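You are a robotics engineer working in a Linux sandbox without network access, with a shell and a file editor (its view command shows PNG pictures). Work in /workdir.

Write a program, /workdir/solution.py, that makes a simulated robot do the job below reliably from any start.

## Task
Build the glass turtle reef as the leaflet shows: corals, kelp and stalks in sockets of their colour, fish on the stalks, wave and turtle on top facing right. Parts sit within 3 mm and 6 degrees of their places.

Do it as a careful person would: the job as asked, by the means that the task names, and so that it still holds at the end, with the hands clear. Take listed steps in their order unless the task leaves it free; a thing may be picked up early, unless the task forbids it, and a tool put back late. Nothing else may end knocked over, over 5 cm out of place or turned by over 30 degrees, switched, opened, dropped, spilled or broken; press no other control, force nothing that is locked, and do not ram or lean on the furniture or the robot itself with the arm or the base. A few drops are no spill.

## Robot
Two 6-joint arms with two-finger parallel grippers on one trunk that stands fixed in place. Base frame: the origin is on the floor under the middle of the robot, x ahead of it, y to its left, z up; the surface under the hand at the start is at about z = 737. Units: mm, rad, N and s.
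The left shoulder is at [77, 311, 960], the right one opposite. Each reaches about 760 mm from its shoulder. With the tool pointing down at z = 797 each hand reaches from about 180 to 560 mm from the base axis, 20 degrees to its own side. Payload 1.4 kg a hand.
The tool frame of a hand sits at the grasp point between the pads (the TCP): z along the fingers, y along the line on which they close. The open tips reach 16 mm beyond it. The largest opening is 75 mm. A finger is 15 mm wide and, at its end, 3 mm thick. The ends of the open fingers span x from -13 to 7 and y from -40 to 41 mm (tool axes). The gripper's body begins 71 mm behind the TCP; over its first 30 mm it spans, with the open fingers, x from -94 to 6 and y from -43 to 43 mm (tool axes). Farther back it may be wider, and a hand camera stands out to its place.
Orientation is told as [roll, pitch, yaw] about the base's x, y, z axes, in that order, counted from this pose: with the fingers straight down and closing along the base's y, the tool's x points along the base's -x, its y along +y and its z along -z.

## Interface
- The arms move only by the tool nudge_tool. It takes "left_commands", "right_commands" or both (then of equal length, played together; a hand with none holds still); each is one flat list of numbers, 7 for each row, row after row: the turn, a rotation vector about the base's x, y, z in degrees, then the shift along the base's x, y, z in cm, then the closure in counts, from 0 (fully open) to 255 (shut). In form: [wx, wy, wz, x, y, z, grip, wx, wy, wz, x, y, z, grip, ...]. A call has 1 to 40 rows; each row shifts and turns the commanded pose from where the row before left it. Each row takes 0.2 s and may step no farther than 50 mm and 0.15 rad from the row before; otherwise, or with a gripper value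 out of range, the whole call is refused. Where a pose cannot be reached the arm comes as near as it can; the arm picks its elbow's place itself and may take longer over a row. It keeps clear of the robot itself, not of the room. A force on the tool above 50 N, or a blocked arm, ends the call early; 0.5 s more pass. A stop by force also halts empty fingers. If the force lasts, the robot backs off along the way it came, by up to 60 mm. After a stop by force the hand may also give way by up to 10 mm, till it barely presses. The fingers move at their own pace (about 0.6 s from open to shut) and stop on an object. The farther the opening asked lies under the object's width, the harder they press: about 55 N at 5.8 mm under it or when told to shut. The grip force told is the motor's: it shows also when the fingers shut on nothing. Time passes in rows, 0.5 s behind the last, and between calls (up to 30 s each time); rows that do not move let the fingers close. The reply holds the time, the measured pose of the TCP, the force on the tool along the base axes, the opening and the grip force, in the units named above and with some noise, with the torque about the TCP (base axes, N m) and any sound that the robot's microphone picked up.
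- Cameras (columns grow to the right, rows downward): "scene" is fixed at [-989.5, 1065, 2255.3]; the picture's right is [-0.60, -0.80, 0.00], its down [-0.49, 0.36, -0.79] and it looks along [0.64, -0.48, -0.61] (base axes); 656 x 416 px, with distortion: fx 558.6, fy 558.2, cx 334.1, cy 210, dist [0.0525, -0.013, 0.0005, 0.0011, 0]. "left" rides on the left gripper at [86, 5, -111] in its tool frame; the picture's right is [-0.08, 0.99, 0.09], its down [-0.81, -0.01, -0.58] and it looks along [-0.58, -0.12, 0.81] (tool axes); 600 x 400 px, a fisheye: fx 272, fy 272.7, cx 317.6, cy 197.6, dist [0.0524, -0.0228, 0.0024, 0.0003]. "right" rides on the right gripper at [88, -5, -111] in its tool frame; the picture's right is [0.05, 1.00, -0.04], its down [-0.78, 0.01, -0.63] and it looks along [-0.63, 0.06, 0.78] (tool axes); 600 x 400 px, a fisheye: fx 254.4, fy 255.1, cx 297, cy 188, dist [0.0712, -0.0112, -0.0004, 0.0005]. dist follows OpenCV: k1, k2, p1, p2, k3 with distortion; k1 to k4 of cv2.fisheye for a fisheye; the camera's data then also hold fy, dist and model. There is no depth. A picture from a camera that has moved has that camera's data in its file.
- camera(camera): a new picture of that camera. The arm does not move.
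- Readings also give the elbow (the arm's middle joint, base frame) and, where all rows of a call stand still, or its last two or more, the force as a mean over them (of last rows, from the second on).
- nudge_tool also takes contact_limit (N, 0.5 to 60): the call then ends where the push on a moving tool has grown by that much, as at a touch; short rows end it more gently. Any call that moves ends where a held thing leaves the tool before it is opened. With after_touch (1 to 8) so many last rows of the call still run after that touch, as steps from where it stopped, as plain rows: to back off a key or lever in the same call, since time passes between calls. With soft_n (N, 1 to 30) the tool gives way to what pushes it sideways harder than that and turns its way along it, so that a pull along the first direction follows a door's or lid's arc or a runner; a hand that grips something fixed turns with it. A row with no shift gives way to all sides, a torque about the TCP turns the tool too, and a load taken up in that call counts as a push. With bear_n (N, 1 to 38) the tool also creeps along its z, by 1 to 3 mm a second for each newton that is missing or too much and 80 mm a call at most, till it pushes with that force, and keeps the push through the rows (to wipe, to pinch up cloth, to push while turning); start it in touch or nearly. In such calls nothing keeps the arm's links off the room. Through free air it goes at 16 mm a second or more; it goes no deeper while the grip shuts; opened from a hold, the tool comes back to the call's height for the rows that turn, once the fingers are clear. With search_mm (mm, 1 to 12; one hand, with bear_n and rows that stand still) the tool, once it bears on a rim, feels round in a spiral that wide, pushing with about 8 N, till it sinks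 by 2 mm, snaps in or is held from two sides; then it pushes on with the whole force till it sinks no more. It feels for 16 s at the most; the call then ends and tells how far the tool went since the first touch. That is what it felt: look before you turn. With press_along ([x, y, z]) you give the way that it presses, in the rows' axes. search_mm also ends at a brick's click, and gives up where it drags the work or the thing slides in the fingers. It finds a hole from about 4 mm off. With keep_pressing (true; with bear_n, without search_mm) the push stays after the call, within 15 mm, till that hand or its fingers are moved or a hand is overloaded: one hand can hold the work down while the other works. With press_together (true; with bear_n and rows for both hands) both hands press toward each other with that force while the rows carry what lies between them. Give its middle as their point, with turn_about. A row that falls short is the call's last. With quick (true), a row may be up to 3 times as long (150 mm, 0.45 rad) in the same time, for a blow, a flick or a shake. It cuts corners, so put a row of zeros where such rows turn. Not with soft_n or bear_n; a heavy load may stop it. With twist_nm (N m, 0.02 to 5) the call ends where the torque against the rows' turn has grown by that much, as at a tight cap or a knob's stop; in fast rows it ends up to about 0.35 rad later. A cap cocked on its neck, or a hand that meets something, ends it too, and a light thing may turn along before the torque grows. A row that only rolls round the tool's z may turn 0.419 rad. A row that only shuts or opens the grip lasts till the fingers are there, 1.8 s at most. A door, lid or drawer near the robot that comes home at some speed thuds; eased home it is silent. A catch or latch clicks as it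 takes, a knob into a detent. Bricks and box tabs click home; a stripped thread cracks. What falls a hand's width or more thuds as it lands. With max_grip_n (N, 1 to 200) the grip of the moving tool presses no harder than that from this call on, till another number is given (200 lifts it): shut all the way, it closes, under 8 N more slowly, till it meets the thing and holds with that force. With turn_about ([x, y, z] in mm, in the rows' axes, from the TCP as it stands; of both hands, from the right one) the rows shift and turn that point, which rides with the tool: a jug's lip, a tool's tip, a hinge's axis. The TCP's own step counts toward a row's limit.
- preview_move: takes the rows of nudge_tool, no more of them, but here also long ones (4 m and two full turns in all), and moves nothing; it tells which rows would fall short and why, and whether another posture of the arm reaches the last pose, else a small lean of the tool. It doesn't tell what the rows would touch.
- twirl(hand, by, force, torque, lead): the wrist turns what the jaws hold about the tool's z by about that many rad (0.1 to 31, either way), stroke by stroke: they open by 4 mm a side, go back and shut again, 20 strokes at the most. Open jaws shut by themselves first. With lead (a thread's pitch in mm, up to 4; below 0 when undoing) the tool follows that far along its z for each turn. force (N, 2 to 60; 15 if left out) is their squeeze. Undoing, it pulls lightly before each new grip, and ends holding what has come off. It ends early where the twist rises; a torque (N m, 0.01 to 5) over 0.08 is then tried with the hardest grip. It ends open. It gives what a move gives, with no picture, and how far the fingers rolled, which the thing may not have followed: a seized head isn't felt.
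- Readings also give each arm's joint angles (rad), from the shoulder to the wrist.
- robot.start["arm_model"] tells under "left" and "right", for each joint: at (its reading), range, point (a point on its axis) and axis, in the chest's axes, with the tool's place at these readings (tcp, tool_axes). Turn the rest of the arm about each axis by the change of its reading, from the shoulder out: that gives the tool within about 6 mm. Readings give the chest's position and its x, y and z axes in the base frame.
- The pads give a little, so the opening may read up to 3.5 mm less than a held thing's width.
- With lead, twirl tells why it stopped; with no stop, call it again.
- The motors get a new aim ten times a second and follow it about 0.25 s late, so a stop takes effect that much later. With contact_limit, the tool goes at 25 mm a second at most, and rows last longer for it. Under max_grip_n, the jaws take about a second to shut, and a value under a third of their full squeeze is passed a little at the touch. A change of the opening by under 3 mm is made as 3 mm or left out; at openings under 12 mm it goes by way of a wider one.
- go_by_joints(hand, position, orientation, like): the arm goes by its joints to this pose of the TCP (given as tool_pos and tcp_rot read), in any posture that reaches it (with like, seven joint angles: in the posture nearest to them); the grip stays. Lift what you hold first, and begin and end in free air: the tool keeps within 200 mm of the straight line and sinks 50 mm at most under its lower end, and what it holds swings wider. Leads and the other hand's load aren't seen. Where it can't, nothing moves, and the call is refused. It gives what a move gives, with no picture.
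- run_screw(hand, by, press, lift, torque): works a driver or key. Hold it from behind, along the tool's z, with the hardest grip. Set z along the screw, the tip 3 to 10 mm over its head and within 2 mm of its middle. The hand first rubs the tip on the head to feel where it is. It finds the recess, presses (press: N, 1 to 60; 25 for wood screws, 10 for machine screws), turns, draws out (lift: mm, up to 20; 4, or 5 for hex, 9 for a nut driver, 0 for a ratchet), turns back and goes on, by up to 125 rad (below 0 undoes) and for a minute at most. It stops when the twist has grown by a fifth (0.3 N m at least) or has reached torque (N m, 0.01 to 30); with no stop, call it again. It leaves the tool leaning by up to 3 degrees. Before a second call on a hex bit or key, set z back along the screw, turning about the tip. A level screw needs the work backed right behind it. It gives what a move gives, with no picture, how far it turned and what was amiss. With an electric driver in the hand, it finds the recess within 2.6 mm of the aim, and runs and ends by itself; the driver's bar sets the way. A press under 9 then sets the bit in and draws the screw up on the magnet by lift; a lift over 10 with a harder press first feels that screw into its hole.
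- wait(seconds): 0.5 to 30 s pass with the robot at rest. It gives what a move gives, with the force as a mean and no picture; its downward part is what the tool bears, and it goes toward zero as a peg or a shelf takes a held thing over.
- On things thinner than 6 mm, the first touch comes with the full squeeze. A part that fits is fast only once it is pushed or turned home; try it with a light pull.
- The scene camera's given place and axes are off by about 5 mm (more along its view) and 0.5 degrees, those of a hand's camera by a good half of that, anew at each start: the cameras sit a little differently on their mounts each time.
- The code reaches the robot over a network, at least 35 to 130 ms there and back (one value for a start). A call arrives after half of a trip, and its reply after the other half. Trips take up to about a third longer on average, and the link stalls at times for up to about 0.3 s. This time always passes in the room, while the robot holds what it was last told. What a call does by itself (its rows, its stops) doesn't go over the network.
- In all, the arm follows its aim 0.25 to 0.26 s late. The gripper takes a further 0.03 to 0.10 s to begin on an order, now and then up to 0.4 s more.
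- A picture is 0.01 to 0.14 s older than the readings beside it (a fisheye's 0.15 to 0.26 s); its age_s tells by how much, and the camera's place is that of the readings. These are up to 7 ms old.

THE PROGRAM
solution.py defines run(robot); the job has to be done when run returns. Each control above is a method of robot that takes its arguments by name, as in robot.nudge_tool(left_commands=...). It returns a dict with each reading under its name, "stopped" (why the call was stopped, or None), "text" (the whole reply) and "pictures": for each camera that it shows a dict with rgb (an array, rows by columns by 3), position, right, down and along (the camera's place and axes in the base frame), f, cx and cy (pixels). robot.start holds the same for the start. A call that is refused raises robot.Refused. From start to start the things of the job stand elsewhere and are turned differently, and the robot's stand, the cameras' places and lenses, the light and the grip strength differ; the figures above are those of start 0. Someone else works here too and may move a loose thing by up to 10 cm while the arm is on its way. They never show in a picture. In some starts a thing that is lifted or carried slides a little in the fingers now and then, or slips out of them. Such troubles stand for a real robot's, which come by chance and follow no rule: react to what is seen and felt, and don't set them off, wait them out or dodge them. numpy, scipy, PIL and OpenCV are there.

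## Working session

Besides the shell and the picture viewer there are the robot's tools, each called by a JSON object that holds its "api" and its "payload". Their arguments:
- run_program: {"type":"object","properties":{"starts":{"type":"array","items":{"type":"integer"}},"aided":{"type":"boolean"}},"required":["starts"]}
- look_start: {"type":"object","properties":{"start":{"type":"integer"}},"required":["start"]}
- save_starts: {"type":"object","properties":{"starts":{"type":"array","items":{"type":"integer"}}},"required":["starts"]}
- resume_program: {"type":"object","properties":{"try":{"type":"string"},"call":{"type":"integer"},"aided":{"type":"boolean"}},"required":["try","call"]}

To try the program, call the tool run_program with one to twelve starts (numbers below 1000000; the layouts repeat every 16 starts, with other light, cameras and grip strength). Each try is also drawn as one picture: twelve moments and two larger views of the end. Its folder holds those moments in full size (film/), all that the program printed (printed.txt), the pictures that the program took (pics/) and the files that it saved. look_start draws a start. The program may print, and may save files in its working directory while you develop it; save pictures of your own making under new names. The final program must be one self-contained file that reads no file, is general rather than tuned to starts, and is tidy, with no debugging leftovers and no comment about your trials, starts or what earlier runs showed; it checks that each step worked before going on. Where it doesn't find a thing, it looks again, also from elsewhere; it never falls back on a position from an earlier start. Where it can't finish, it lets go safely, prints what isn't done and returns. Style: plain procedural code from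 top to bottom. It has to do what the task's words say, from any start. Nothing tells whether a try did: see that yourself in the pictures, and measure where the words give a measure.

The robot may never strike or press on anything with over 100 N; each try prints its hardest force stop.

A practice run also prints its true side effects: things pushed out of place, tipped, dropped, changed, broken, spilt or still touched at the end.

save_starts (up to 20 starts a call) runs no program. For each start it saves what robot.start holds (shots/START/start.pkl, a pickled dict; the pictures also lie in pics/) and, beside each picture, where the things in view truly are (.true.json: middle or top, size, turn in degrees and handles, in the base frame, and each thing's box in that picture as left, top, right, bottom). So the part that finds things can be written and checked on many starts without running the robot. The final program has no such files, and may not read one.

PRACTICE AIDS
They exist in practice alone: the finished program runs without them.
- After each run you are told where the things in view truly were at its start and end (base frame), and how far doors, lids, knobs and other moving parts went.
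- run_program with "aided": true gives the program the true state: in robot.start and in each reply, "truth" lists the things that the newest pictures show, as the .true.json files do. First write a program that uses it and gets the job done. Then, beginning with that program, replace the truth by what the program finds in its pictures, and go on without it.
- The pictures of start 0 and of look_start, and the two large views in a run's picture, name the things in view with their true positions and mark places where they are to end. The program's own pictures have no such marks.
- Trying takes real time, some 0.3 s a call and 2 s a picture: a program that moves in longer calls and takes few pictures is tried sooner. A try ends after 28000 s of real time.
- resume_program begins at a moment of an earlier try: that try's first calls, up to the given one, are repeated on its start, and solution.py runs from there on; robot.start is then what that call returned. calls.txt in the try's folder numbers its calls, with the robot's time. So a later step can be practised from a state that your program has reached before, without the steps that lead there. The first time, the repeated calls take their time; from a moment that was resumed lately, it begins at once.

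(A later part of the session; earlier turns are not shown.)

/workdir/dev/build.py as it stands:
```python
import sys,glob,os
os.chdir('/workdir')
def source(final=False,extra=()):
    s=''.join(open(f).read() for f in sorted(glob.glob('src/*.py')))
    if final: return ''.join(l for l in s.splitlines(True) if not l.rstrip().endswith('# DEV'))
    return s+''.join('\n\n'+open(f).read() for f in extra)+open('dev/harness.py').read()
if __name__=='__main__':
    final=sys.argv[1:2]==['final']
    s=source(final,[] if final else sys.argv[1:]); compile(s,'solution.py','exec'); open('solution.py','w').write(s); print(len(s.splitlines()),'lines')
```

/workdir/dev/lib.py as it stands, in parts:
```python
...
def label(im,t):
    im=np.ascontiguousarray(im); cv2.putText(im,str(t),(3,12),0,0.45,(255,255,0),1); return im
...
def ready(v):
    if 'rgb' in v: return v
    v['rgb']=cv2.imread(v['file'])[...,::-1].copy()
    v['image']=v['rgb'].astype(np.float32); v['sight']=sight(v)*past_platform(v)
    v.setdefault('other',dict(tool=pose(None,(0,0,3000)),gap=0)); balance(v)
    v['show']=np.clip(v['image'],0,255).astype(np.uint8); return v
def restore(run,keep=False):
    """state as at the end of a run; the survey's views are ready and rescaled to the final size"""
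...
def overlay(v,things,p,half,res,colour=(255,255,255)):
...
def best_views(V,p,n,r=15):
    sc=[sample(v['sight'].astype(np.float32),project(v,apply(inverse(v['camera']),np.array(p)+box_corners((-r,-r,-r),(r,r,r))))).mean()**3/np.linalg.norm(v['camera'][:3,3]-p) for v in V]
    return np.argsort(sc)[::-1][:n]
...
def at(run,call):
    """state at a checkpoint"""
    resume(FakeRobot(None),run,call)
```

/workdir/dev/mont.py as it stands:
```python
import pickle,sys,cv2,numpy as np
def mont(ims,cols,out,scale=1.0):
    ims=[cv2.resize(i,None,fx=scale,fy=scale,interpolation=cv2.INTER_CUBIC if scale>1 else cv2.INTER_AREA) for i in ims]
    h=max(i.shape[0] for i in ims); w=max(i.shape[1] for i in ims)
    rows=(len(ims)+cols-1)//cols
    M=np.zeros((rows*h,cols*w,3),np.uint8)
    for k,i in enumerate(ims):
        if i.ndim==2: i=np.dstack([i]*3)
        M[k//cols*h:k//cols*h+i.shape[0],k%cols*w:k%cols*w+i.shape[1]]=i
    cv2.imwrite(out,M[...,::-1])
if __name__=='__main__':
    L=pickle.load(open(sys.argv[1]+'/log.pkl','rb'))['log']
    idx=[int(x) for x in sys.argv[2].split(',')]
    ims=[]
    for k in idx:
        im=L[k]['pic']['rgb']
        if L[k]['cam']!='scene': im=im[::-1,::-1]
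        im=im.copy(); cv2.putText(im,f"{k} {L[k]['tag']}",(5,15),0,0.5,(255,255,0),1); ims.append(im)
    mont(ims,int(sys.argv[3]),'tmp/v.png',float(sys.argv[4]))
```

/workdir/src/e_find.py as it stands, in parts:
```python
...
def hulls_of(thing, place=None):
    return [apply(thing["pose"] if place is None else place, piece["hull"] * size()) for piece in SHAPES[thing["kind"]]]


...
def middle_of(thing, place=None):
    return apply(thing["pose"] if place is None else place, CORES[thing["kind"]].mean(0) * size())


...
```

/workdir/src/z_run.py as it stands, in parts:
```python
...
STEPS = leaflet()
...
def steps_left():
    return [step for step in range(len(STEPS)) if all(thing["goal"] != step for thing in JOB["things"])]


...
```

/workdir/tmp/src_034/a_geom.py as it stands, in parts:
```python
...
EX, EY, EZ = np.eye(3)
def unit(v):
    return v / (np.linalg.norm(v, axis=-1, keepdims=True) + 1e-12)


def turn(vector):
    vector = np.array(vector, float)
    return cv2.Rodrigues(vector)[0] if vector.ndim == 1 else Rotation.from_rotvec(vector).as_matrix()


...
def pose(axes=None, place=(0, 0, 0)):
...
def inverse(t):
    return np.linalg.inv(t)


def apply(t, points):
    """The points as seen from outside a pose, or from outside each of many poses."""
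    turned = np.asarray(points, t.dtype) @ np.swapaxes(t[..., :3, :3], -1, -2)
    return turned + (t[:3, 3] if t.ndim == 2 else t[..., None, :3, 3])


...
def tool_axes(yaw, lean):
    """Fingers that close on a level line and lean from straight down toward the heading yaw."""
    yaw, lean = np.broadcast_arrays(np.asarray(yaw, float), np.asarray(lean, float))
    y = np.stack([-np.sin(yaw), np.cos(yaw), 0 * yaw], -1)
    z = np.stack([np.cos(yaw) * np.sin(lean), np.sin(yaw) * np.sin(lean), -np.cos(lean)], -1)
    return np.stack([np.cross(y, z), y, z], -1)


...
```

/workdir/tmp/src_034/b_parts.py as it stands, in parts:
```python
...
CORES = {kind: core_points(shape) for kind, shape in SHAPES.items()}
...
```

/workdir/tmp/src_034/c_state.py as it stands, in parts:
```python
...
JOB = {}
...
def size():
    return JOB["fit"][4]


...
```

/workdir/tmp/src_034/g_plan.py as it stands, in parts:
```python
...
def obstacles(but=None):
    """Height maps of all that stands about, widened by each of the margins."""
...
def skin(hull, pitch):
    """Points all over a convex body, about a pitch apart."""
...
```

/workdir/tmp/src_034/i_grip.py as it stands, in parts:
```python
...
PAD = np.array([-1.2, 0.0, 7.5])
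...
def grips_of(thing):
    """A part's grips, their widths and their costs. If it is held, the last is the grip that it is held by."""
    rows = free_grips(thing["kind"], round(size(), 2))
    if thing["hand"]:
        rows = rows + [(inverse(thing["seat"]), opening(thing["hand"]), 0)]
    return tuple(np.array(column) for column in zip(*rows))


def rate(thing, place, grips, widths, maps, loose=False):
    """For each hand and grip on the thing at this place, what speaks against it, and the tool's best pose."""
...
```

{"api": "run_program", "payload": {"starts": [198,200,201,202,203,204,205,206,207,208,209,210]}}

```text
start 198: the program ran to its end; ended at 1573 s after 875 calls; force stops 0; side effects: none; picture: runs/035_start198/film.png
truly, at the start (base frame, mm): brain coral middle [523.0, 110.0, 769.0], turned 65.0 degrees; anemone middle [459.0, 122.0, 771.0], turned -122.0 degrees; tube sponge middle [377.0, 37.0, 773.0], turned -145.0 degrees; fish stalk middle [364.0, -390.0, 779.0], turned 23.0 degrees; staghorn coral middle [300.0, -379.0, 774.0], turned -80.0 degrees; kelp frond middle [395.0, 134.0, 784.0], turned 79.0 degrees; tube sponge middle [441.0, 25.0, 773.0], turned 169.0 degrees; fish stalk middle [394.0, -277.0, 776.0], turned 101.0 degrees; staghorn coral middle [445.0, -306.0, 774.0], turned 148.0 degrees; kelp frond middle [386.0, 86.0, 784.0], turned 63.0 degrees; tube sponge middle [373.0, -343.0, 773.0], turned 146.0 degrees; fish stalk middle [318.0, -282.0, 779.0], turned -46.0 degrees; staghorn coral middle [505.0, 14.0, 774.0], turned -119.0 degrees; anemone middle [427.0, -402.0, 771.0], turned 0.0 degrees; brain coral middle [450.0, 74.0, 769.0], turned -94.0 degrees; little fish middle [324.0, 135.0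, 765.0], turned -101.0 degrees
truly, at the end (base frame, mm): brain coral middle [353.0, -141.0, 771.0], turned -10.0 degrees; anemone middle [373.0, -79.0, 773.0], turned 120.0 degrees; tube sponge middle [467.0, -177.0, 775.0], turned -10.0 degrees; fish stalk middle [476.0, -146.0, 782.0], turned 105.0 degrees; staghorn coral middle [424.0, -224.0, 776.0], turned -81.0 degrees; kelp frond middle [472.0, -82.0, 786.0], turned 169.0 degrees; tube sponge middle [367.0, -203.0, 775.0], turned 110.0 degrees; fish stalk middle [424.0, -44.0, 782.0], turned 25.0 degrees; staghorn coral middle [478.0, -114.0, 776.0], turned 178.0 degrees; kelp frond middle [449.0, -205.0, 786.0], turned 124.0 degrees; tube sponge middle [454.0, -56.0, 775.0], turned -94.0 degrees; fish stalk middle [391.0, -224.0, 782.0], turned -45.0 degrees; staghorn coral middle [394.0, -55.0, 776.0], turned -146.0 degrees; anemone middle [356.0, -174.0, 773.0], turned -119.0 degrees; brain coral middle [360.0, -109.0, 771.0], turned 162.0 degrees; little fish middle [427.0, -44.0, 815.0], turned 169.0 degrees
The reef is built.

start 200: the program ran to its end; ended at 1342 s after 730 calls; force stops 0; side effects: reef sponge was dropped, not set down; picture: runs/035_start200/film.png
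truly, at the start (base frame, mm): brain coral middle [435.0, -325.0, 783.0], turned -108.0 degrees; anemone middle [626.0, 86.0, 785.0], turned 17.0 degrees; tube sponge middle [581.0, -244.0, 787.0], turned 162.0 degrees; fish stalk middle [501.0, -334.0, 793.0], turned 173.0 degrees; staghorn coral middle [567.0, -343.0, 788.0], turned -89.0 degrees; kelp frond middle [560.0, 95.0, 798.0], turned 44.0 degrees; tube sponge middle [508.0, 205.0, 787.0], turned -109.0 degrees; fish stalk middle [524.0, -211.0, 790.0], turned 165.0 degrees; staghorn coral middle [494.0, 105.0, 788.0], turned 6.0 degrees; kelp frond middle [501.0, 155.0, 798.0], turned 52.0 degrees; tube sponge middle [574.0, 196.0, 787.0], turned -169.0 degrees; fish stalk middle [438.0, -201.0, 790.0], turned 77.0 degrees; staghorn coral middle [508.0, -285.0, 788.0], turned 85.0 degrees; anemone middle [640.0, 186.0, 785.0], turned -145.0 degrees; brain coral middle [567.0, 146.0, 783.0], turned -176.0 degrees; little fish middle [436.0, 202.0, 779.0], turned -98.0 degrees
truly, at the end (base frame, mm): brain coral middle [479.0, -79.0, 784.0], turned -5.0 degrees; anemone middle [497.0, -14.0, 787.0], turned -39.0 degrees; tube sponge middle [652.0, -122.0, 753.0], turned 138.0 degrees; fish stalk middle [501.0, -334.0, 793.0], turned 173.0 degrees; staghorn coral middle [517.0, 11.0, 789.0], turned 44.0 degrees; kelp frond middle [560.0, 95.0, 798.0], turned 44.0 degrees; tube sponge middle [597.0, -110.0, 788.0], turned 56.0 degrees; fish stalk middle [525.0, -211.0, 790.0], turned 165.0 degrees; staghorn coral middle [606.0, -46.0, 789.0], turned -11.0 degrees; kelp frond middle [501.0, 155.0, 798.0], turned 52.0 degrees; tube sponge middle [578.0, 13.0, 788.0], turned -122.0 degrees; fish stalk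 middle [438.0, -201.0, 790.0], turned 77.0 degrees; staghorn coral middle [554.0, -160.0, 789.0], turned 101.0 degrees; anemone middle [483.0, -112.0, 787.0], turned 170.0 degrees; brain coral middle [484.0, -45.0, 784.0], turned 171.0 degrees; little fish middle [436.0, 202.0, 779.0], turned -98.0 degrees
Not done, or not seen in place: sponge, stalk, stalk, stalk, kelp, kelp, fish, fish, fish, wave, turtle

start 201: the program ran to its end; ended at 2964 s after 1564 calls; force stops 0; side effects: none; picture: runs/035_start201/film.png
truly, at the start (base frame, mm): brain coral middle [484.0, -139.0, 785.0], turned -105.0 degrees; anemone middle [347.0, 333.0, 787.0], turned 107.0 degrees; tube sponge middle [346.0, 382.0, 789.0], turned 5.0 degrees; fish stalk middle [418.0, -140.0, 795.0], turned -40.0 degrees; staghorn coral middle [411.0, 383.0, 790.0], turned 50.0 degrees; kelp frond middle [353.0, -141.0, 800.0], turned 25.0 degrees; tube sponge middle [478.0, 285.0, 789.0], turned 163.0 degrees; fish stalk middle [417.0, -41.0, 795.0], turned 124.0 degrees; staghorn coral middle [348.0, 284.0, 790.0], turned -108.0 degrees; kelp frond middle [418.0, -91.0, 800.0], turned 165.0 degrees; tube sponge middle [413.0, 284.0, 789.0], turned -159.0 degrees; fish stalk middle [352.0, -42.0, 795.0], turned -130.0 degrees; staghorn coral middle [482.0, -41.0, 790.0], turned 112.0 degrees; anemone middle [412.0, 334.0, 787.0], turned -106.0 degrees; brain coral middle [477.0, 384.0, 785.0], turned 122.0 degrees; little fish middle [277.0, 369.0, 782.0], turned -89.0 degrees
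truly, at the end (base frame, mm): brain coral middle [360.0, 137.0, 787.0], turned -28.0 degrees; anemone middle [367.0, 169.0, 789.0], turned -14.0 degrees; tube sponge middle [442.0, 208.0, 791.0], turned -111.0 degrees; fish stalk middle [413.0, 30.0, 798.0], turned 9.0 degrees; staghorn coral middle [477.0, 156.0, 792.0], turned -71.0 degrees; kelp frond middle [604.0, 265.0, 757.0], turned 0.0 degrees; tube sponge middle [477.0, 91.0, 791.0], turned 163.0 degrees; fish stalk middle [411.0, 214.0, 798.0], turned 127.0 degrees; staghorn coral middle [445.0, 37.0, 792.0], turned -93.0 degrees; kelp frond middle [466.0, 61.0, 802.0], turned -121.0 degrees; tube sponge middle [385.0, 46.0, 791.0], turned 143.0 degrees; fish stalk middle [481.0, 123.0, 798.0], turned 157.0 degrees; staghorn coral middle [383.0, 197.0, 792.0], turned -118.0 degrees; anemone middle [368.0, 73.0, 789.0], turned 136.0 degrees; brain coral middle [360.0, 104.0, 787.0], turned 122.0 degrees; little fish middle [277.0, 369.0, 782.0], turned -89.0 degrees
Not done, or not seen in place: kelp, fish, fish, fish, wave, turtle

start 202: the program ran to its end; ended at 656 s after 379 calls; force stops 0; side effects: none; picture: runs/035_start202/film.png
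truly, at the start (base frame, mm): brain coral middle [477.0, -278.0, 773.0], turned 28.0 degrees; anemone middle [617.0, -277.0, 776.0], turned -176.0 degrees; tube sponge middle [616.0, -172.0, 778.0], turned 169.0 degrees; fish stalk middle [547.0, -278.0, 784.0], turned -41.0 degrees; staghorn coral middle [474.0, 177.0, 779.0], turned -50.0 degrees; kelp frond middle [613.0, 284.0, 790.0], turned -18.0 degrees; tube sponge middle [613.0, 178.0, 778.0], turned -156.0 degrees; fish stalk middle [553.0, -148.0, 781.0], turned 17.0 degrees; staghorn coral middle [473.0, 230.0, 779.0], turned -135.0 degrees; kelp frond middle [543.0, 177.0, 790.0], turned -132.0 degrees; tube sponge middle [546.0, -225.0, 778.0], turned -56.0 degrees; fish stalk middle [476.0, -173.0, 784.0], turned -124.0 degrees; staghorn coral middle [473.0, 283.0, 779.0], turned -152.0 degrees; anemone middle [543.0, 283.0, 776.0], turned -57.0 degrees; brain coral middle [543.0, 230.0, 773.0], turned -87.0 degrees; little fish middle [398.0, 269.0, 770.0], turned -90.0 degrees
truly, at the end (base frame, mm): brain coral middle [485.0, -16.0, 775.0], turned 103.0 degrees; anemone middle [494.0, -50.0, 778.0], turned -175.0 degrees; tube sponge middle [616.0, -172.0, 778.0], turned 169.0 degrees; fish stalk middle [547.0, -278.0, 784.0], turned -41.0 degrees; staghorn coral middle [474.0, 177.0, 779.0], turned -50.0 degrees; kelp frond middle [613.0, 284.0, 790.0], turned -18.0 degrees; tube sponge middle [613.0, 178.0, 778.0], turned -156.0 degrees; fish stalk middle [553.0, -148.0, 781.0], turned 17.0 degrees; staghorn coral middle [474.0, 230.0, 779.0], turned -133.0 degrees; kelp frond middle [543.0, 177.0, 790.0], turned -132.0 degrees; tube sponge middle [546.0, -225.0, 778.0], turned -56.0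 degrees; fish stalk middle [476.0, -173.0, 784.0], turned -124.0 degrees; staghorn coral middle [473.0, 283.0, 779.0], turned -153.0 degrees; anemone middle [493.0, 54.0, 778.0], turned 61.0 degrees; brain coral middle [464.0, 264.0, 776.0], turned -133.0 degrees; little fish middle [398.0, 269.0, 770.0], turned -90.0 degrees
Not done, or not seen in place: brain, staghorn, staghorn, staghorn, sponge, sponge, sponge, stalk, stalk, stalk, kelp, kelp, fish, fish, fish, wave, turtle

start 203: the program ran to its end; ended at 2457 s after 1368 calls; force stops 0; side effects: none; picture: runs/035_start203/film.png
truly, at the start (base frame, mm): brain coral middle [355.0, 212.0, 787.0], turned 118.0 degrees; anemone middle [488.0, 166.0, 789.0], turned 23.0 degrees; tube sponge middle [419.0, 263.0, 791.0], turned -170.0 degrees; fish stalk middle [435.0, -265.0, 797.0], turned 179.0 degrees; staghorn coral middle [498.0, -164.0, 792.0], turned -177.0 degrees; kelp frond middle [353.0, 261.0, 802.0], turned 9.0 degrees; tube sponge middle [422.0, 163.0, 791.0], turned 160.0 degrees; fish stalk middle [446.0, -143.0, 794.0], turned 115.0 degrees; staghorn coral middle [420.0, 214.0, 792.0], turned -67.0 degrees; kelp frond middle [433.0, -215.0, 802.0], turned 37.0 degrees; tube sponge middle [356.0, 162.0, 791.0], turned 58.0 degrees; fish stalk middle [366.0, -167.0, 797.0], turned -67.0 degrees; staghorn coral middle [485.0, 265.0, 792.0], turned -107.0 degrees; anemone middle [501.0, -263.0, 789.0], turned -48.0 degrees; brain coral middle [369.0, -267.0, 787.0], turned 97.0 degrees; little fish middle [283.0, 247.0, 783.0], turned -88.0 degrees
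truly, at the end (base frame, mm): brain coral middle [370.0, 15.0, 789.0], turned 28.0 degrees; anemone middle [380.0, -51.0, 791.0], turned 159.0 degrees; tube sponge middle [398.0, -78.0, 793.0], turned -125.0 degrees; fish stalk middle [421.0, 93.0, 800.0], turned 13.0 degrees; staghorn coral middle [458.0, -86.0, 793.0], turned 32.0 degrees; kelp frond middle [476.0, 65.0, 804.0], turned 14.0 degrees; tube sponge middle [452.0, 88.0, 793.0], turned 161.0 degrees; fish stalk middle [427.0, -93.0, 800.0], turned -37.0 degrees; staghorn coral middle [393.0, 75.0, 793.0], turned 111.0 degrees; kelp frond middle [480.0, -62.0, 804.0], turned 68.0 degrees; tube sponge middle [491.0, -30.0, 793.0], turned 58.0 degrees; fish stalk middle [494.0, 2.0, 800.0], turned -92.0 degrees; staghorn coral middle [489.0, 35.0, 793.0], turned 42.0 degrees; anemone middle [377.0, 47.0, 791.0], turned -169.0 degrees; brain coral middle [372.0, -19.0, 789.0], turned 172.0 degrees; little fish middle [494.0, -1.0, 834.0], turned 92.0 degrees
Not done, or not seen in place: fish, wave, turtle

start 204: the program ran to its end; ended at 1188 s after 625 calls; force stops 0; side effects: none; picture: runs/035_start204/film.png
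truly, at the start (base frame, mm): brain coral middle [561.0, 283.0, 778.0], turned -17.0 degrees; anemone middle [474.0, 367.0, 780.0], turned 32.0 degrees; tube sponge middle [420.0, 304.0, 782.0], turned 146.0 degrees; fish stalk middle [587.0, -155.0, 788.0], turned -151.0 degrees; staghorn coral middle [485.0, 318.0, 783.0], turned -171.0 degrees; kelp frond middle [431.0, 254.0, 793.0], turned -148.0 degrees; tube sponge middle [577.0, -106.0, 782.0], turned -106.0 degrees; fish stalk middle [566.0, -57.0, 788.0], turned -171.0 degrees; staghorn coral middle [496.0, 268.0, 783.0], turned 92.0 degrees; kelp frond middle [522.0, -169.0, 793.0], turned -30.0 degrees; tube sponge middle [409.0, 353.0, 782.0], turned 13.0 degrees; fish stalk middle [482.0, -75.0, 785.0], turned 16.0 degrees; staghorn coral middle [539.0, 381.0, 783.0], turned 79.0 degrees; anemone middle [631.0, -43.0, 780.0], turned -152.0 degrees; brain coral middle [652.0, -141.0, 778.0], turned 15.0 degrees; little fish middle [342.0, 326.0, 774.0], turned -88.0 degrees
truly, at the end (base frame, mm): brain coral middle [480.0, 77.0, 780.0], turned -167.0 degrees; anemone middle [494.0, 47.0, 782.0], turned -119.0 degrees; tube sponge middle [541.0, 198.0, 784.0], turned 26.0 degrees; fish stalk middle [587.0, -155.0, 788.0], turned -151.0 degrees; staghorn coral middle [484.0, 174.0, 785.0], turned -126.0 degrees; kelp frond middle [431.0, 254.0, 793.0], turned -148.0 degrees; tube sponge middle [538.0, -32.0, 762.0], turned -78.0 degrees; fish stalk middle [566.0, -57.0, 788.0], turned -171.0 degrees; staghorn coral middle [578.0, 26.0, 785.0], turned 151.0 degrees; kelp frond middle [522.0, -169.0, 793.0], turned -30.0 degrees; tube sponge middle [601.0, 88.0, 784.0], turned 15.0 degrees;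 fish stalk middle [482.0, -75.0, 785.0], turned 16.0 degrees; staghorn coral middle [587.0, 152.0, 785.0], turned 121.0 degrees; anemone middle [473.0, 143.0, 782.0], turned -149.0 degrees; brain coral middle [472.0, 110.0, 780.0], turned 75.0 degrees; little fish middle [343.0, 326.0, 774.0], turned -88.0 degrees
Not done, or not seen in place: sponge, stalk, stalk, stalk, kelp, kelp, fish, fish, fish, wave, turtle

start 205: the program ran to its end; ended at 1505 s after 847 calls; force stops 0; side effects: none; picture: runs/035_start205/film.png
truly, at the start (base frame, mm): brain coral middle [365.0, -241.0, 786.0], turned 16.0 degrees; anemone middle [461.0, 211.0, 788.0], turned -102.0 degrees; tube sponge middle [326.0, 199.0, 790.0], turned -4.0 degrees; fish stalk middle [432.0, -235.0, 796.0], turned 166.0 degrees; staghorn coral middle [452.0, 314.0, 791.0], turned 12.0 degrees; kelp frond middle [394.0, 205.0, 802.0], turned -112.0 degrees; tube sponge middle [317.0, 302.0, 790.0], turned -28.0 degrees; fish stalk middle [423.0, -132.0, 796.0], turned 137.0 degrees; staghorn coral middle [384.0, 308.0, 791.0], turned -119.0 degrees; kelp frond middle [491.0, -127.0, 802.0], turned 5.0 degrees; tube sponge middle [428.0, -184.0, 790.0], turned -70.0 degrees; fish stalk middle [332.0, -132.0, 794.0], turned 82.0 degrees; staghorn coral middle [500.0, -229.0, 791.0], turned 108.0 degrees; anemone middle [389.0, 256.0, 788.0], turned 138.0 degrees; brain coral middle [321.0, 251.0, 786.0], turned -156.0 degrees; little fish middle [246.0, 283.0, 782.0], turned -85.0 degrees
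truly, at the end (base frame, mm): brain coral middle [349.0, 48.0, 788.0], turned 154.0 degrees; anemone middle [364.0, -18.0, 790.0], turned 108.0 degrees; tube sponge middle [476.0, 9.0, 792.0], turned 177.0 degrees; fish stalk middle [477.0, 43.0, 799.0], turned -88.0 degrees; staghorn coral middle [369.0, 112.0, 793.0], turned 162.0 degrees; kelp frond middle [394.0, 205.0, 802.0], turned -119.0 degrees; tube sponge middle [430.0, 128.0, 792.0], turned -28.0 degrees; fish stalk middle [414.0, -59.0, 799.0], turned -149.0 degrees; staghorn coral middle [470.0, 76.0, 793.0], turned -118.0 degrees; kelp frond middle [491.0, -127.0, 802.0], turned 5.0 degrees; tube sponge middle [383.0, -46.0, 792.0], turned -86.0 degrees; fish stalk middle [166.0, -130.0, 752.0], turned -175.0 degrees; staghorn coral middle [445.0, -50.0, 793.0], turned 137.0 degrees; anemone middle [354.0, 82.0, 790.0], turned -10.0 degrees; brain coral middle [352.0, 14.0, 788.0], turned 126.0 degrees; little fish middle [246.0, 283.0, 782.0], turned -85.0 degrees
Not done, or not seen in place: stalk, kelp, kelp, fish, fish, fish, wave, turtle

start 206: the program ran to its end; ended at 2173 s after 1210 calls; force stops 0; side effects: none; picture: runs/035_start206/film.png
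truly, at the start (base frame, mm): brain coral middle [357.0, 156.0, 773.0], turned -96.0 degrees; anemone middle [489.0, 95.0, 776.0], turned 140.0 degrees; tube sponge middle [464.0, -245.0, 778.0], turned -11.0 degrees; fish stalk middle [389.0, -363.0, 781.0], turned -115.0 degrees; staghorn coral middle [496.0, 198.0, 779.0], turned -137.0 degrees; kelp frond middle [393.0, -292.0, 789.0], turned 118.0 degrees; tube sponge middle [421.0, 99.0, 778.0], turned 148.0 degrees; fish stalk middle [396.0, -240.0, 784.0], turned 25.0 degrees; staghorn coral middle [321.0, -338.0, 779.0], turned 4.0 degrees; kelp frond middle [353.0, 105.0, 789.0], turned -47.0 degrees; tube sponge middle [361.0, 207.0, 778.0], turned -117.0 degrees; fish stalk middle [306.0, -247.0, 781.0], turned -47.0 degrees; staghorn coral middle [457.0, -348.0, 779.0], turned 104.0 degrees; anemone middle [425.0, 151.0, 776.0], turned -79.0 degrees; brain coral middle [429.0, 202.0, 773.0], turned -98.0 degrees; little fish middle [287.0, 200.0, 770.0], turned -94.0 degrees
truly, at the end (base frame, mm): brain coral middle [352.0, -49.0, 775.0], turned 174.0 degrees; anemone middle [356.0, -118.0, 778.0], turned -84.0 degrees; tube sponge middle [471.0, -109.0, 780.0], turned -160.0 degrees; fish stalk middle [412.0, 25.0, 787.0], turned 1.0 degrees; staghorn coral middle [382.0, 10.0, 781.0], turned -137.0 degrees; kelp frond middle [457.0, -139.0, 791.0], turned -79.0 degrees; tube sponge middle [371.0, -147.0, 780.0], turned 166.0 degrees; fish stalk middle [478.0, -75.0, 787.0], turned -41.0 degrees; staghorn coral middle [476.0, -41.0, 781.0], turned 139.0 degrees; kelp frond middle [466.0, -9.0, 791.0], turned -167.0 degrees; tube sponge middle [444.0, 17.0, 780.0], turned -117.0 degrees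; fish stalk middle [398.0, -167.0, 787.0], turned 98.0 degrees; staghorn coral middle [432.0, -162.0, 781.0], turned -17.0 degrees; anemone middle [363.0, -17.0, 778.0], turned 130.0 degrees; brain coral middle [350.0, -84.0, 775.0], turned -173.0 degrees; little fish middle [416.0, 25.0, 822.0], turned 176.0 degrees
The reef is built.

start 207: the program ran to its end; ended at 2115 s after 1237 calls; force stops 0; side effects: reef fish was dropped, not set down; picture: runs/035_start207/film.png
truly, at the start (base frame, mm): brain coral middle [435.0, 367.0, 773.0], turned -38.0 degrees; anemone middle [500.0, 423.0, 775.0], turned -21.0 degrees; tube sponge middle [439.0, 316.0, 777.0], turned 29.0 degrees; fish stalk middle [537.0, -120.0, 783.0], turned -167.0 degrees; staghorn coral middle [598.0, -13.0, 778.0], turned 177.0 degrees; kelp frond middle [470.0, -125.0, 788.0], turned 146.0 degrees; tube sponge middle [432.0, 419.0, 777.0], turned 116.0 degrees; fish stalk middle [530.0, -18.0, 783.0], turned -69.0 degrees; staghorn coral middle [503.0, 372.0, 778.0], turned -112.0 degrees; kelp frond middle [534.0, -69.0, 788.0], turned -107.0 degrees; tube sponge middle [567.0, 428.0, 777.0], turned 109.0 degrees; fish stalk middle [463.0, -22.0, 783.0], turned -75.0 degrees; staghorn coral middle [605.0, -115.0, 778.0], turned -99.0 degrees; anemone middle [574.0, 326.0, 775.0], turned 148.0 degrees; brain coral middle [507.0, 320.0, 773.0], turned 24.0 degrees; little fish middle [360.0, 401.0, 769.0], turned -86.0 degrees
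truly, at the end (base frame, mm): brain coral middle [460.0, 165.0, 775.0], turned -100.0 degrees; anemone middle [466.0, 198.0, 777.0], turned -141.0 degrees; tube sponge middle [587.0, 123.0, 779.0], turned 58.0 degrees; fish stalk middle [522.0, 56.0, 786.0], turned -88.0 degrees; staghorn coral middle [554.0, 64.0, 780.0], turned 177.0 degrees; kelp frond middle [576.0, 91.0, 790.0], turned 173.0 degrees; tube sponge middle [542.0, 244.0, 779.0], turned 115.0 degrees; fish stalk middle [509.0, 247.0, 786.0], turned -75.0 degrees; staghorn coral middle [582.0, 189.0, 780.0], turned 69.0 degrees; kelp frond middle [567.0, 221.0, 790.0], turned -170.0 degrees; tube sponge middle [492.0, 71.0, 779.0], turned 107.0 degrees; fish stalk middle [588.0, 156.0, 786.0], turned -21.0 degrees; staghorn coral middle [481.0, 228.0, 780.0], turned 38.0 degrees; anemone middle [473.0, 98.0, 777.0], turned 1.0 degrees; brain coral middle [462.0, 130.0, 775.0], turned 98.0 degrees; little fish middle [588.0, 154.0, 821.0], turned 95.0 degrees
Not done, or not seen in place: fish, wave, turtle

start 208: the program ran to its end; ended at 2441 s after 1349 calls; force stops 0; side effects: none; picture: runs/035_start208/film.png
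truly, at the start (base frame, mm): brain coral middle [543.0, 255.0, 775.0], turned 19.0 degrees; anemone middle [455.0, 339.0, 777.0], turned 86.0 degrees; tube sponge middle [618.0, -72.0, 779.0], turned -102.0 degrees; fish stalk middle [575.0, -186.0, 785.0], turned -113.0 degrees; staghorn coral middle [509.0, -201.0, 780.0], turned 2.0 degrees; kelp frond middle [401.0, 275.0, 791.0], turned -88.0 degrees; tube sponge middle [477.0, 240.0, 779.0], turned -75.0 degrees; fish stalk middle [536.0, -64.0, 782.0], turned 141.0 degrees; staghorn coral middle [640.0, -171.0, 780.0], turned 16.0 degrees; kelp frond middle [412.0, 225.0, 791.0], turned -92.0 degrees; tube sponge middle [389.0, 324.0, 779.0], turned 180.0 degrees; fish stalk middle [477.0, -78.0, 782.0], turned -108.0 degrees; staghorn coral middle [564.0, -137.0, 780.0], turned -42.0 degrees; anemone middle [466.0, 290.0, 777.0], turned 79.0 degrees; brain coral middle [520.0, 354.0, 775.0], turned -88.0 degrees; little fish middle [322.0, 296.0, 771.0], turned -77.0 degrees
truly, at the end (base frame, mm): brain coral middle [463.0, 47.0, 777.0], turned -56.0 degrees; anemone middle [479.0, 17.0, 779.0], turned 147.0 degrees; tube sponge middle [502.0, -7.0, 781.0], turned -30.0 degrees; fish stalk middle [532.0, -17.0, 788.0], turned -129.0 degrees; staghorn coral middle [467.0, 145.0, 782.0], turned -33.0 degrees; kelp frond middle [551.0, 151.0, 793.0], turned 123.0 degrees; tube sponge middle [585.0, 58.0, 781.0], turned -151.0 degrees; staghorn coral middle [570.0, 123.0, 782.0], turned -41.0 degrees; kelp frond middle [580.0, 25.0, 793.0], turned -90.0 degrees; tube sponge middle [523.0, 169.0, 781.0], turned 164.0 degrees; fish stalk middle [582.0, 92.0, 788.0], turned -139.0 degrees; staghorn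 coral middle [563.0, -4.0, 782.0], turned -47.0 degrees; anemone middle [456.0, 114.0, 779.0], turned -40.0 degrees; brain coral middle [456.0, 80.0, 777.0], turned 164.0 degrees; little fish middle [530.0, -18.0, 823.0], turned 17.0 degrees; little fish middle [494.0, 169.0, 823.0], turned -165.0 degrees
The reef is built.

start 209: the program ran to its end; ended at 2242 s after 1278 calls; force stops 0; side effects: none; picture: runs/035_start209/film.png
truly, at the start (base frame, mm): brain coral middle [506.0, -209.0, 781.0], turned 161.0 degrees; anemone middle [501.0, 212.0, 783.0], turned 122.0 degrees; tube sponge middle [505.0, -112.0, 785.0], turned -31.0 degrees; fish stalk middle [444.0, -231.0, 788.0], turned 149.0 degrees; staghorn coral middle [437.0, 210.0, 786.0], turned -123.0 degrees; kelp frond middle [371.0, 308.0, 796.0], turned 36.0 degrees; tube sponge middle [372.0, 259.0, 785.0], turned 69.0 degrees; fish stalk middle [438.0, -87.0, 788.0], turned 49.0 degrees; staghorn coral middle [500.0, 309.0, 786.0], turned -28.0 degrees; kelp frond middle [372.0, 210.0, 796.0], turned 154.0 degrees; tube sponge middle [441.0, -162.0, 785.0], turned 26.0 degrees; fish stalk middle [376.0, -113.0, 791.0], turned 30.0 degrees; staghorn coral middle [436.0, 309.0, 786.0], turned 160.0 degrees; anemone middle [436.0, 260.0, 783.0], turned 40.0 degrees; brain coral middle [377.0, -211.0, 781.0], turned 28.0 degrees; little fish middle [302.0, 295.0, 778.0], turned -89.0 degrees
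truly, at the end (base frame, mm): anemone middle [392.0, 0.0, 785.0], turned -104.0 degrees; tube sponge middle [466.0, 135.0, 787.0], turned -30.0 degrees; fish stalk middle [436.0, -42.0, 794.0], turned -103.0 degrees; staghorn coral middle [501.0, 82.0, 788.0], turned 100.0 degrees; kelp frond middle [488.0, 112.0, 798.0], turned -111.0 degrees; tube sponge middle [501.0, 19.0, 787.0], turned 128.0 degrees; fish stalk middle [435.0, 141.0, 794.0], turned -34.0 degrees; staghorn coral middle [468.0, -35.0, 788.0], turned -118.0 degrees; kelp frond middle [489.0, -12.0, 798.0], turned 109.0 degrees; tube sponge middle [409.0, -27.0, 787.0], turned -37.0 degrees; fish stalk middle [505.0, 51.0, 794.0], turned 27.0 degrees; staghorn coral middle [407.0, 124.0, 788.0], turned 163.0 degrees; anemone middle [391.0, 97.0, 785.0], turned -80.0 degrees; brain coral middle [383.0, 65.0, 783.0], turned 103.0 degrees; little fish middle [504.0, 48.0, 828.0], turned 89.0 degrees; little fish middle [438.0, 140.0, 828.0], turned 179.0 degrees
The reef is built.

start 210: the program ran to its end; ended at 2528 s after 1326 calls; force stops 0; side effects: reef fish was dropped, not set down; picture: runs/035_start210/film.png
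truly, at the start (base frame, mm): brain coral middle [429.0, 260.0, 772.0], turned 163.0 degrees; anemone middle [366.0, 207.0, 775.0], turned 127.0 degrees; tube sponge middle [518.0, -163.0, 776.0], turned 33.0 degrees; fish stalk middle [458.0, -265.0, 783.0], turned -36.0 degrees; staghorn coral middle [499.0, 165.0, 777.0], turned 74.0 degrees; kelp frond middle [363.0, 256.0, 788.0], turned 123.0 degrees; tube sponge middle [523.0, -261.0, 776.0], turned -147.0 degrees; fish stalk middle [452.0, -166.0, 783.0], turned 146.0 degrees; staghorn coral middle [494.0, 264.0, 777.0], turned 168.0 degrees; kelp frond middle [434.0, 160.0, 788.0], turned 128.0 degrees; tube sponge middle [369.0, 157.0, 776.0], turned -121.0 degrees; fish stalk middle [366.0, -175.0, 780.0], turned -95.0 degrees; staghorn coral middle [455.0, -216.0, 777.0], turned 144.0 degrees; anemone middle [431.0, 210.0, 775.0], turned -92.0 degrees; brain coral middle [393.0, -268.0, 772.0], turned 16.0 degrees; little fish middle [294.0, 240.0, 769.0], turned -87.0 degrees
truly, at the end (base frame, mm): brain coral middle [387.0, 11.0, 774.0], turned 75.0 degrees; anemone middle [399.0, -54.0, 776.0], turned -22.0 degrees; tube sponge middle [509.0, -31.0, 778.0], turned 31.0 degrees; fish stalk middle [510.0, 2.0, 785.0], turned 30.0 degrees; staghorn coral middle [408.0, 72.0, 779.0], turned 5.0 degrees; kelp frond middle [490.0, 64.0, 790.0], turned -42.0 degrees; tube sponge middle [417.0, -79.0, 778.0], turned 89.0 degrees; fish stalk middle [435.0, 90.0, 785.0], turned -54.0 degrees; staghorn coral middle [504.0, 34.0, 779.0], turned 168.0 degrees; kelp frond middle [497.0, -62.0, 790.0], turned 126.0 degrees; tube sponge middle [466.0, 85.0, 778.0], turned -122.0 degrees; fish stalk middle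 [445.0, -95.0, 785.0], turned 175.0 degrees; staghorn coral middle [477.0, -87.0, 779.0], turned -158.0 degrees; anemone middle [393.0, 43.0, 776.0], turned 147.0 degrees; brain coral middle [389.0, -22.0, 774.0], turned 92.0 degrees; little fish middle [510.0, -1.0, 819.0], turned 94.0 degrees
Not done, or not seen in place: fish, wave, turtle
```

```bash
cd /workdir; cp -r src tmp/src_035; for r in runs/035_start2*; do echo "== $r"; grep -h 'XDROP\|XMOVE' $r/notes.txt | tr '\n' ' '; echo; dev/st $r | sed -E 's/ [0-9]+[a-z]{4}@[0-9]+:S*T(r|\(r\)x[0-9]+)*H[12]R?\b//g; s/ \.//g' | cut -c1-420; done
```

```text
== runs/035_start200
[78] XDROP anemone [ 72.24 164.27  54.28] [287] XMOVE staghorn [  66.5  -216.61    4.53] [380] XDROP sponge [ 76.24 -73.37 103.51] 
035_start200 1anem@67:TDSTH1 2brai@145:rTrH1 6stag@287:ccTH1 7spon@364:TDST(r)x4H1TH1 9spon@494:(IS)x4=FAIL 9spon@532:(IS)x4=FAIL 9spon@571:ISIsISIS=FAIL 9spon@609:(IS)x4=FAIL 9spon@646:ISISISIcS=FAIL 9spon@688:(IS)x4=FAIL  real 1557 s cpu 231 s
== runs/035_start201
[258] XDROP staghorn [  72.71 -150.74  101.51] [901] XMOVE stalk [ -65.15 -162.88    3.06] [1041] XDROP kelp [ 77.83  86.47 205.17] 
035_start201 3brai@135:TrH5 5stag@245:TDrtTrHHHrrrHISTH1 6stag@446:IITISXTHH5HH1TH1 9spon@788:rTH1 12stal@901:crcTrrrH1 13kelp@961:ccSTrH1 14kelp@1018:STDSIrrrIrc=FAIL 14kelp@1077:=FAIL 14kelp@1174:=FAIL 14kelp@1270:=FAIL 14kelp@1366:=FAIL 14kelp@1463:=FAIL  real 3573 s cpu 409 s
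== runs/035_start202
[154] XDROP brain [  7.27 226.51  50.23] 
035_start202 3brai@139:TDSSIr=FAIL 3brai@189:ISIII=FAIL 3brai@227:(I)x4=FAIL 3brai@263:(I)x4=FAIL 3brai@301:(I)x4=FAIL 3brai@337:IIISI=FAIL  real 784 s cpu 154 s
== runs/035_start203
[239] XMOVE staghorn [-65.78 214.29   4.49] [419] XDROP stalk [  80.64 -175.14  105.61] [652] XDROP kelp [-54.68 261.27  48.35] 
035_start203 6stag@239:ccTrrH1 9spon@368:rTH1 10stal@406:TDSTH1 12stal@517:IITISTH1 14kelp@639:TDSIITISSTH1TH1 15fish@795:TH1TH1THR 16fish@938:TH3RTHTH 17fish@1094:IccS(I)x4=FAIL 17fish@1170:IIISI=FAIL 17fish@1207:ISISIIS=FAIL 17fish@1244:IIISI=FAIL 17fish@1282:(I)x4S=FAIL 17fish@1320:(I)x4=FAIL  real 3128 s cpu 428 s
== runs/035_start204
[380] XDROP sponge [  18.53 -124.76  103.74] 
035_start204 9spon@364:TDSISI=FAIL 9spon@418:ISISISI=FAIL 9spon@458:ISISII=FAIL 9spon@503:IISISI=FAIL 9spon@543:(I)x4S=FAIL 9spon@581:IIISI=FAIL  real 1385 s cpu 183 s
== runs/035_start205
[112] XDROP brain [ -56.03 -271.6    49.22] [209] XMOVE staghorn [ 67.81 220.91   4.62] [478] XDROP stalk [ -79.45 -181.71   85.55] 
035_start205 2brai@97:TDSTH1 4stag@209:ccTH1 10stal@452:TDSTH1 12stal@614:(I)x4=FAIL 12stal@652:(I)x4S=FAIL 12stal@690:(I)x4=FAIL 12stal@728:(I)x4=FAIL 12stal@766:(I)x4=FAIL 12stal@803:(I)x4S=FAIL  real 1673 s cpu 227 s
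== runs/035_start206
[325] XDROP sponge [ 18.84 161.06  71.83] [515] XMOVE stalk [   0.   -273.46    3.2 ] [574] XDROP stalk [  14.01 -292.53   47.32] [915] XDROP fish [-94.27 169.49  85.13] [980] XMOVE wave [-179.48   34.     15.14] 
035_start206 8spon@310:TDSTrrH1 9spon@382:TH3TH1 11stal@515:ccSTDSTrH1 12stal@629:STH1TH1 17fish@901:TDSTH1 18wave@980:ccSSSTHTHTH1 19turt@1127:XTH1  real 2734 s cpu 272 s
== runs/035_start207
[155] XDROP brain [-46.18 222.06  68.46] [269] XDROP staghorn [  75.85 -270.47   53.93] [317] XMOVE staghorn [  67.72 -271.93    4.62] [889] XDROP fish [-39.93 150.19 117.12] 
035_start207 2brai@104:rTH1 3brai@141:TDSTrH1 5stag@256:TDSTH1 6stag@317:ccSSTH1 15fish@739:TH1TH1THR 16fish@875:TDSTrH1THR 17fish@1009:(IS)x4=FAIL 17fish@1047:(IS)x4=FAIL 17fish@1083:(IS)x4=FAIL 17fish@1120:(IS)x4=FAIL 17fish@1158:ISISISIrrS=FAIL 17fish@1196:(IS)x4=FAIL  real 2667 s cpu 276 s
== runs/035_start208
[148] XDROP brain [ 75.93 269.75  55.83] [232] XDROP staghorn [  55.08 -145.54  119.87] [634] XMOVE stalk [   0.   -167.59    3.15] [802] XDROP fish [-138.36  253.44   27.14] [1171] XMOVE wave [-156.11   89.85   14.  ] 
035_start208 3brai@131:TDSTH1 4stag@205:TDSTH1TH1 6stag@355:IITISISrTH1 12stal@634:ctccSTrrrH1 15fish@790:TDSTH1TH1 16fish@897:TH5 17fish@973:IITISTH3rTH1R 18wave@1171:ccSSTHTH1  real 3075 s cpu 314 s
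== runs/035_start209
[260] XDROP staghorn [  9.53 257.7   50.92] [470] XMOVE stalk [   0.   -161.56    3.04] [635] XDROP kelp [-53.4  257.18  50.08] [1034] XDROP fish [ -96.04 -188.01  120.3 ] 
035_start209 6stag@247:TDSTrH1 11stal@470:ccSrrrTrrrH1 14kelp@620:TDSIITIXSTH2 16fish@790:TH1RTHTHRTHR 17fish@1018:TDSTH1R 18wave@1142:STHTrH1  real 2968 s cpu 303 s
== runs/035_start210
[248] XDROP staghorn [ 51.89 146.93  33.26] [642] XDROP stalk [  28.99 -155.3    91.63] [786] XMOVE kelp [  0.   213.03   4.46] [909] XDROP fish [ 38.52  -2.49 136.1 ] 
035_start210 6stag@236:TDSISITISTISTISrTH1TH1 11stal@624:TDST(r)x8H1 12stal@705:ITH1TH1 13kelp@786:tccTH1 15fish@895:TDSTH1TH1 17fish@1070:ISIII=FAIL 17fish@1110:IIrIrrI=FAIL 17fish@1154:IrIII=FAIL 17fish@1197:IrIII=FAIL 17fish@1238:IISII=FAIL 17fish@1280:IIrII=FAIL  real 2994 s cpu 388 s
```

```bash
cd /workdir && export OMP_NUM_THREADS=1 && cat > dev/t_stuck.py <<'E'
exec(open('dev/lib.py').read())
ims=[]
for run in sys.argv[1:]:
    R=restore('runs/'+run)
    call=max(int(os.path.basename(f)[:-4]) for f in glob.glob(f'runs/{run}/ck/*.pkl'))
    at(run,call); step=steps_left()[0]
    for th in [t for t in JOB['things'] if t['kind']==STEPS[step][0] and t['goal'] is None]:
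        p=middle_of(th) if th['pose'] is not None else th['spot']
        print(run,call,step,th['kind'],p,th['pose'] is not None and th['pose'][:3,2],JOB['fit'][:5])
        V=[v for v in R['views'] if v['call']<=call][-9:]
        for v in V: ready(v)
        for k in best_views(V,p,2): ims.append(label(overlay(V[k],[th],p,70,2),run))
cv2.imwrite('tmp/m.png',np.vstack([np.hstack(ims[k:k+4]) for k in range(0,len(ims),4)])[...,::-1])
E
python3 dev/t_stuck.py 035_start{200,201,202,203,204,205,207,210}
```

```text
035_start200 716 9 sponge [117.34 -48.76   2.39] [-0.19 -0.89  0.41] [536.88 -67.45 750.58  -0.14   1.01]
035_start201 1064 14 kelp [ 49.46 -61.17  50.  ] [-0.05  0.17 -0.98] [416.28 116.6  757.37   0.     0.99]
035_start202 364 3 brain [-78.12 261.41  29.24] [ 0.74 -0.65  0.17] [553.34   7.4  740.12   0.01   1.06]
035_start203 1351 17 fish [-101.33  244.71    7.41] [-0.21  0.98  0.01] [416.88  -1.93 759.79   0.02   1.  ]
035_start204 612 9 sponge [ -23.1  -135.92    9.73] [-1.    0.06 -0.03] [518.57 107.31 746.8    0.22   1.01]
035_start205 833 12 stalk [-256.41 -138.66   -9.83] [0. 1. 0.] [397.6   41.01 756.98   0.09   1.03]
035_start207 1223 17 fish [ -7.3  139.58   8.73] [ 0.27 -0.96 -0.  ] [509.63 158.67 744.62   0.08   1.03]
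035_start210 1313 17 fish [ 49.61 -15.19  26.77] [-0.89  0.45 -0.03] [435.2    1.13 745.64   0.06   0.99]
```

View /workdir/tmp/m.png

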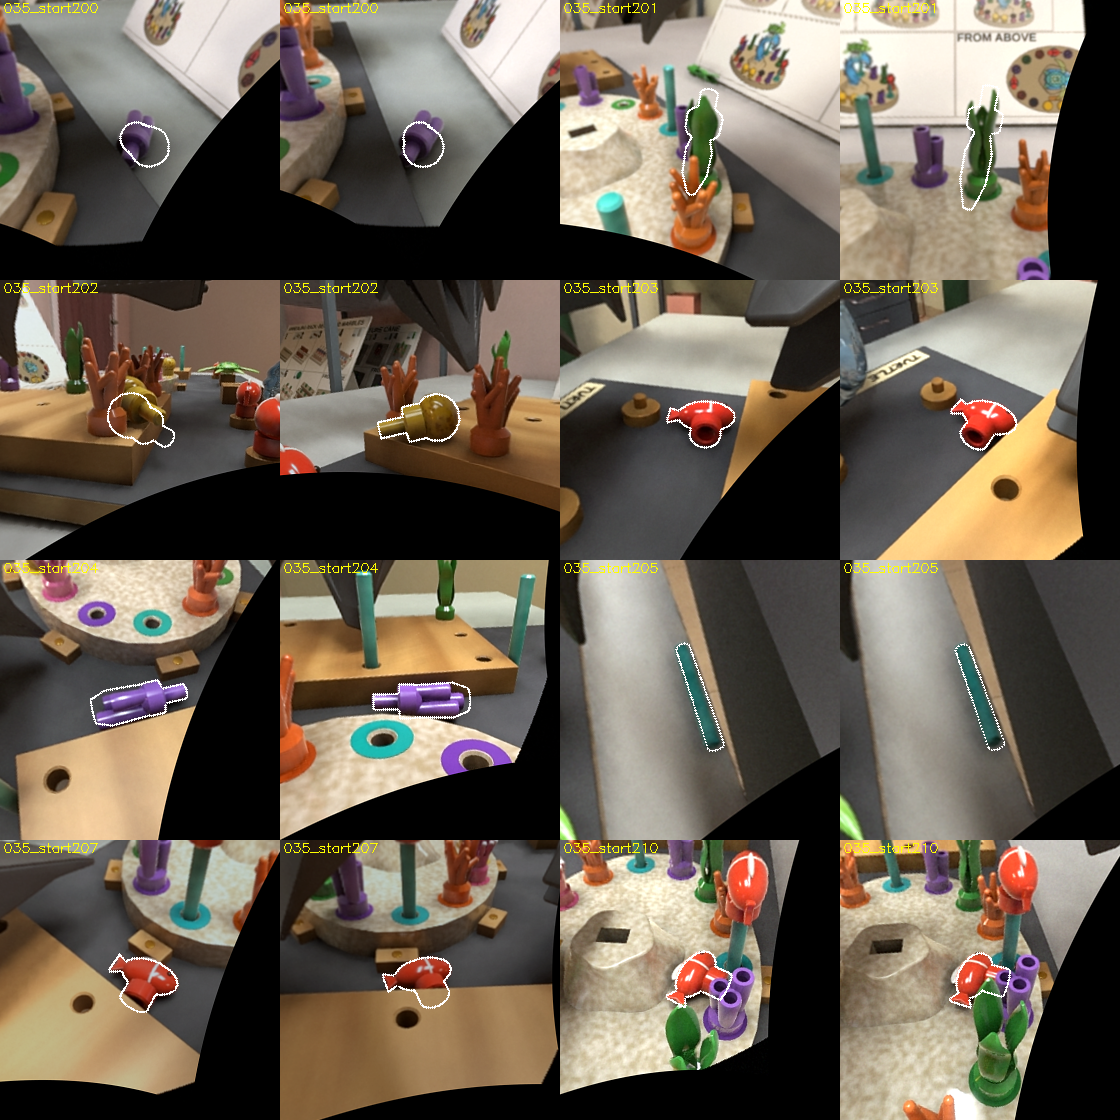

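```bash
cd /workdir && export OMP_NUM_THREADS=1; cat > dev/t_any.py <<'E'
exec(open('dev/lib.py').read())
import time
def odd_grips(thing):
    random, count = JOB["random"], 20000
    points = np.vstack([skin(hull, 3) for hull in hulls_of(thing)]).astype(np.float32)
    axes = tool_axes(random.uniform(-np.pi, np.pi, count), random.normal(0, 0.5, count)) @ turn(EX * random.normal(0, 0.15, (count, 1)))
    tools = pose(axes, apply(thing["pose"], random.choice(CORES[thing["kind"]], count) * size()) - axes @ (PAD + 2 * EZ))
    rows = []
    for tool in tools:
        local = apply(inverse(tool), points)
        local = local[(abs(local[:, 0] - PAD[0]) < 9) & (local[:, 2] < 17) | (local[:,2]<14+local[:,0]+8)&(local[:,0]<0)]
        ends = local[[local[:, 1].argmin(), local[:, 1].argmax()]]
        width = np.ptp(ends[:, 1])
        if 6 < width < 60 and unit(ends[1] - ends[0])[1] > 0.9 and (abs(ends - PAD)[:, ::2] < (6, 5)).all():
            rows.append((inverse(thing["pose"]) @ tool @ pose(None, EY * ends[:, 1].mean()), round(width)))
    return [np.array(c) for c in zip(*rows)]
for run in sys.argv[1:]:
    call=max(int(os.path.basename(f)[:-4]) for f in glob.glob(f'runs/{run}/ck/*.pkl'))
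    at(run,call); step=steps_left()[0]
    th=[t for t in JOB['things'] if t['kind']==STEPS[step][0] and t['goal'] is None][0]
    t=time.time(); g,w=odd_grips(th); maps=obstacles(th); print(run,th['kind'],len(g),'%.1f s'%(time.time()-t))
    for less in (0,4):
        t=time.time(); c,p=rate(dict(th,kind='fish'),th['pose'],g,w-less,maps)
        k=np.unravel_index(c.argmin(),c.shape)
        G,W,_=grips_of(th); c0=rate(th,th['pose'],G,W-less,maps,True)[0]
        print('   less',less,'finite',np.isfinite(c).sum(1),'best %.1f'%c.min(),w[k[1]],p[k][:3,2],'%.1f s'%(time.time()-t),' handles: %.1f'%c0.min())
E
python3 dev/t_any.py 034_start198 035_start{200,202,203,204,205,207,210}
```

```text
034_start198 brain 3194 1.7 s
   less 0 finite [183  78] best 0.0 38 [-0.09 -0.06 -0.99] 0.4 s  handles: inf
   less 4 finite [172  87] best 0.1 38 [-0.02 -0.22 -0.98] 0.4 s  handles: inf
035_start200 sponge 763 1.5 s
   less 0 finite [0 0] best inf 47 [-0.55  0.05 -0.83] 0.1 s  handles: inf
   less 4 finite [0 0] best inf 47 [-0.55  0.05 -0.83] 0.0 s  handles: inf
035_start202 brain 2828 1.6 s
   less 0 finite [218   0] best 0.4 41 [-0.09 -0.18 -0.98] 0.2 s  handles: inf
   less 4 finite [201   0] best 0.4 41 [-0.09 -0.18 -0.98] 0.2 s  handles: inf
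035_start203 fish 5781 1.5 s
   less 0 finite [12  0] best 0.4 26 [ 0.39 -0.06 -0.92] 0.6 s  handles: inf
   less 4 finite [12  0] best 0.4 26 [ 0.24 -0.02 -0.97] 0.4 s  handles: 7.5
035_start204 sponge 2591 1.5 s
   less 0 finite [0 1] best 6.0 48 [ 0.04  0.38 -0.92] 0.1 s  handles: inf
   less 4 finite [0 2] best 6.0 48 [ 0.04  0.38 -0.92] 0.1 s  handles: inf
035_start205 stalk 166 1.2 s
   less 0 finite [0 0] best inf 8 [ 0.09 -0.24 -0.97] 0.1 s  handles: inf
   less 4 finite [0 0] best inf 8 [ 0.09 -0.24 -0.97] 0.1 s  handles: inf
035_start207 fish 5417 1.7 s
   less 0 finite [18  0] best 1.2 35 [ 0.06 -0.56 -0.83] 0.4 s  handles: inf
   less 4 finite [15  0] best 1.2 35 [ 0.06 -0.56 -0.83] 0.4 s  handles: inf
035_start210 fish 5719 1.6 s
   less 0 finite [0 0] best inf 34 [ 0.64 -0.48 -0.61] 0.3 s  handles: inf
   less 4 finite [0 0] best inf 34 [ 0.64 -0.48 -0.61] 0.3 s  handles: inf
```

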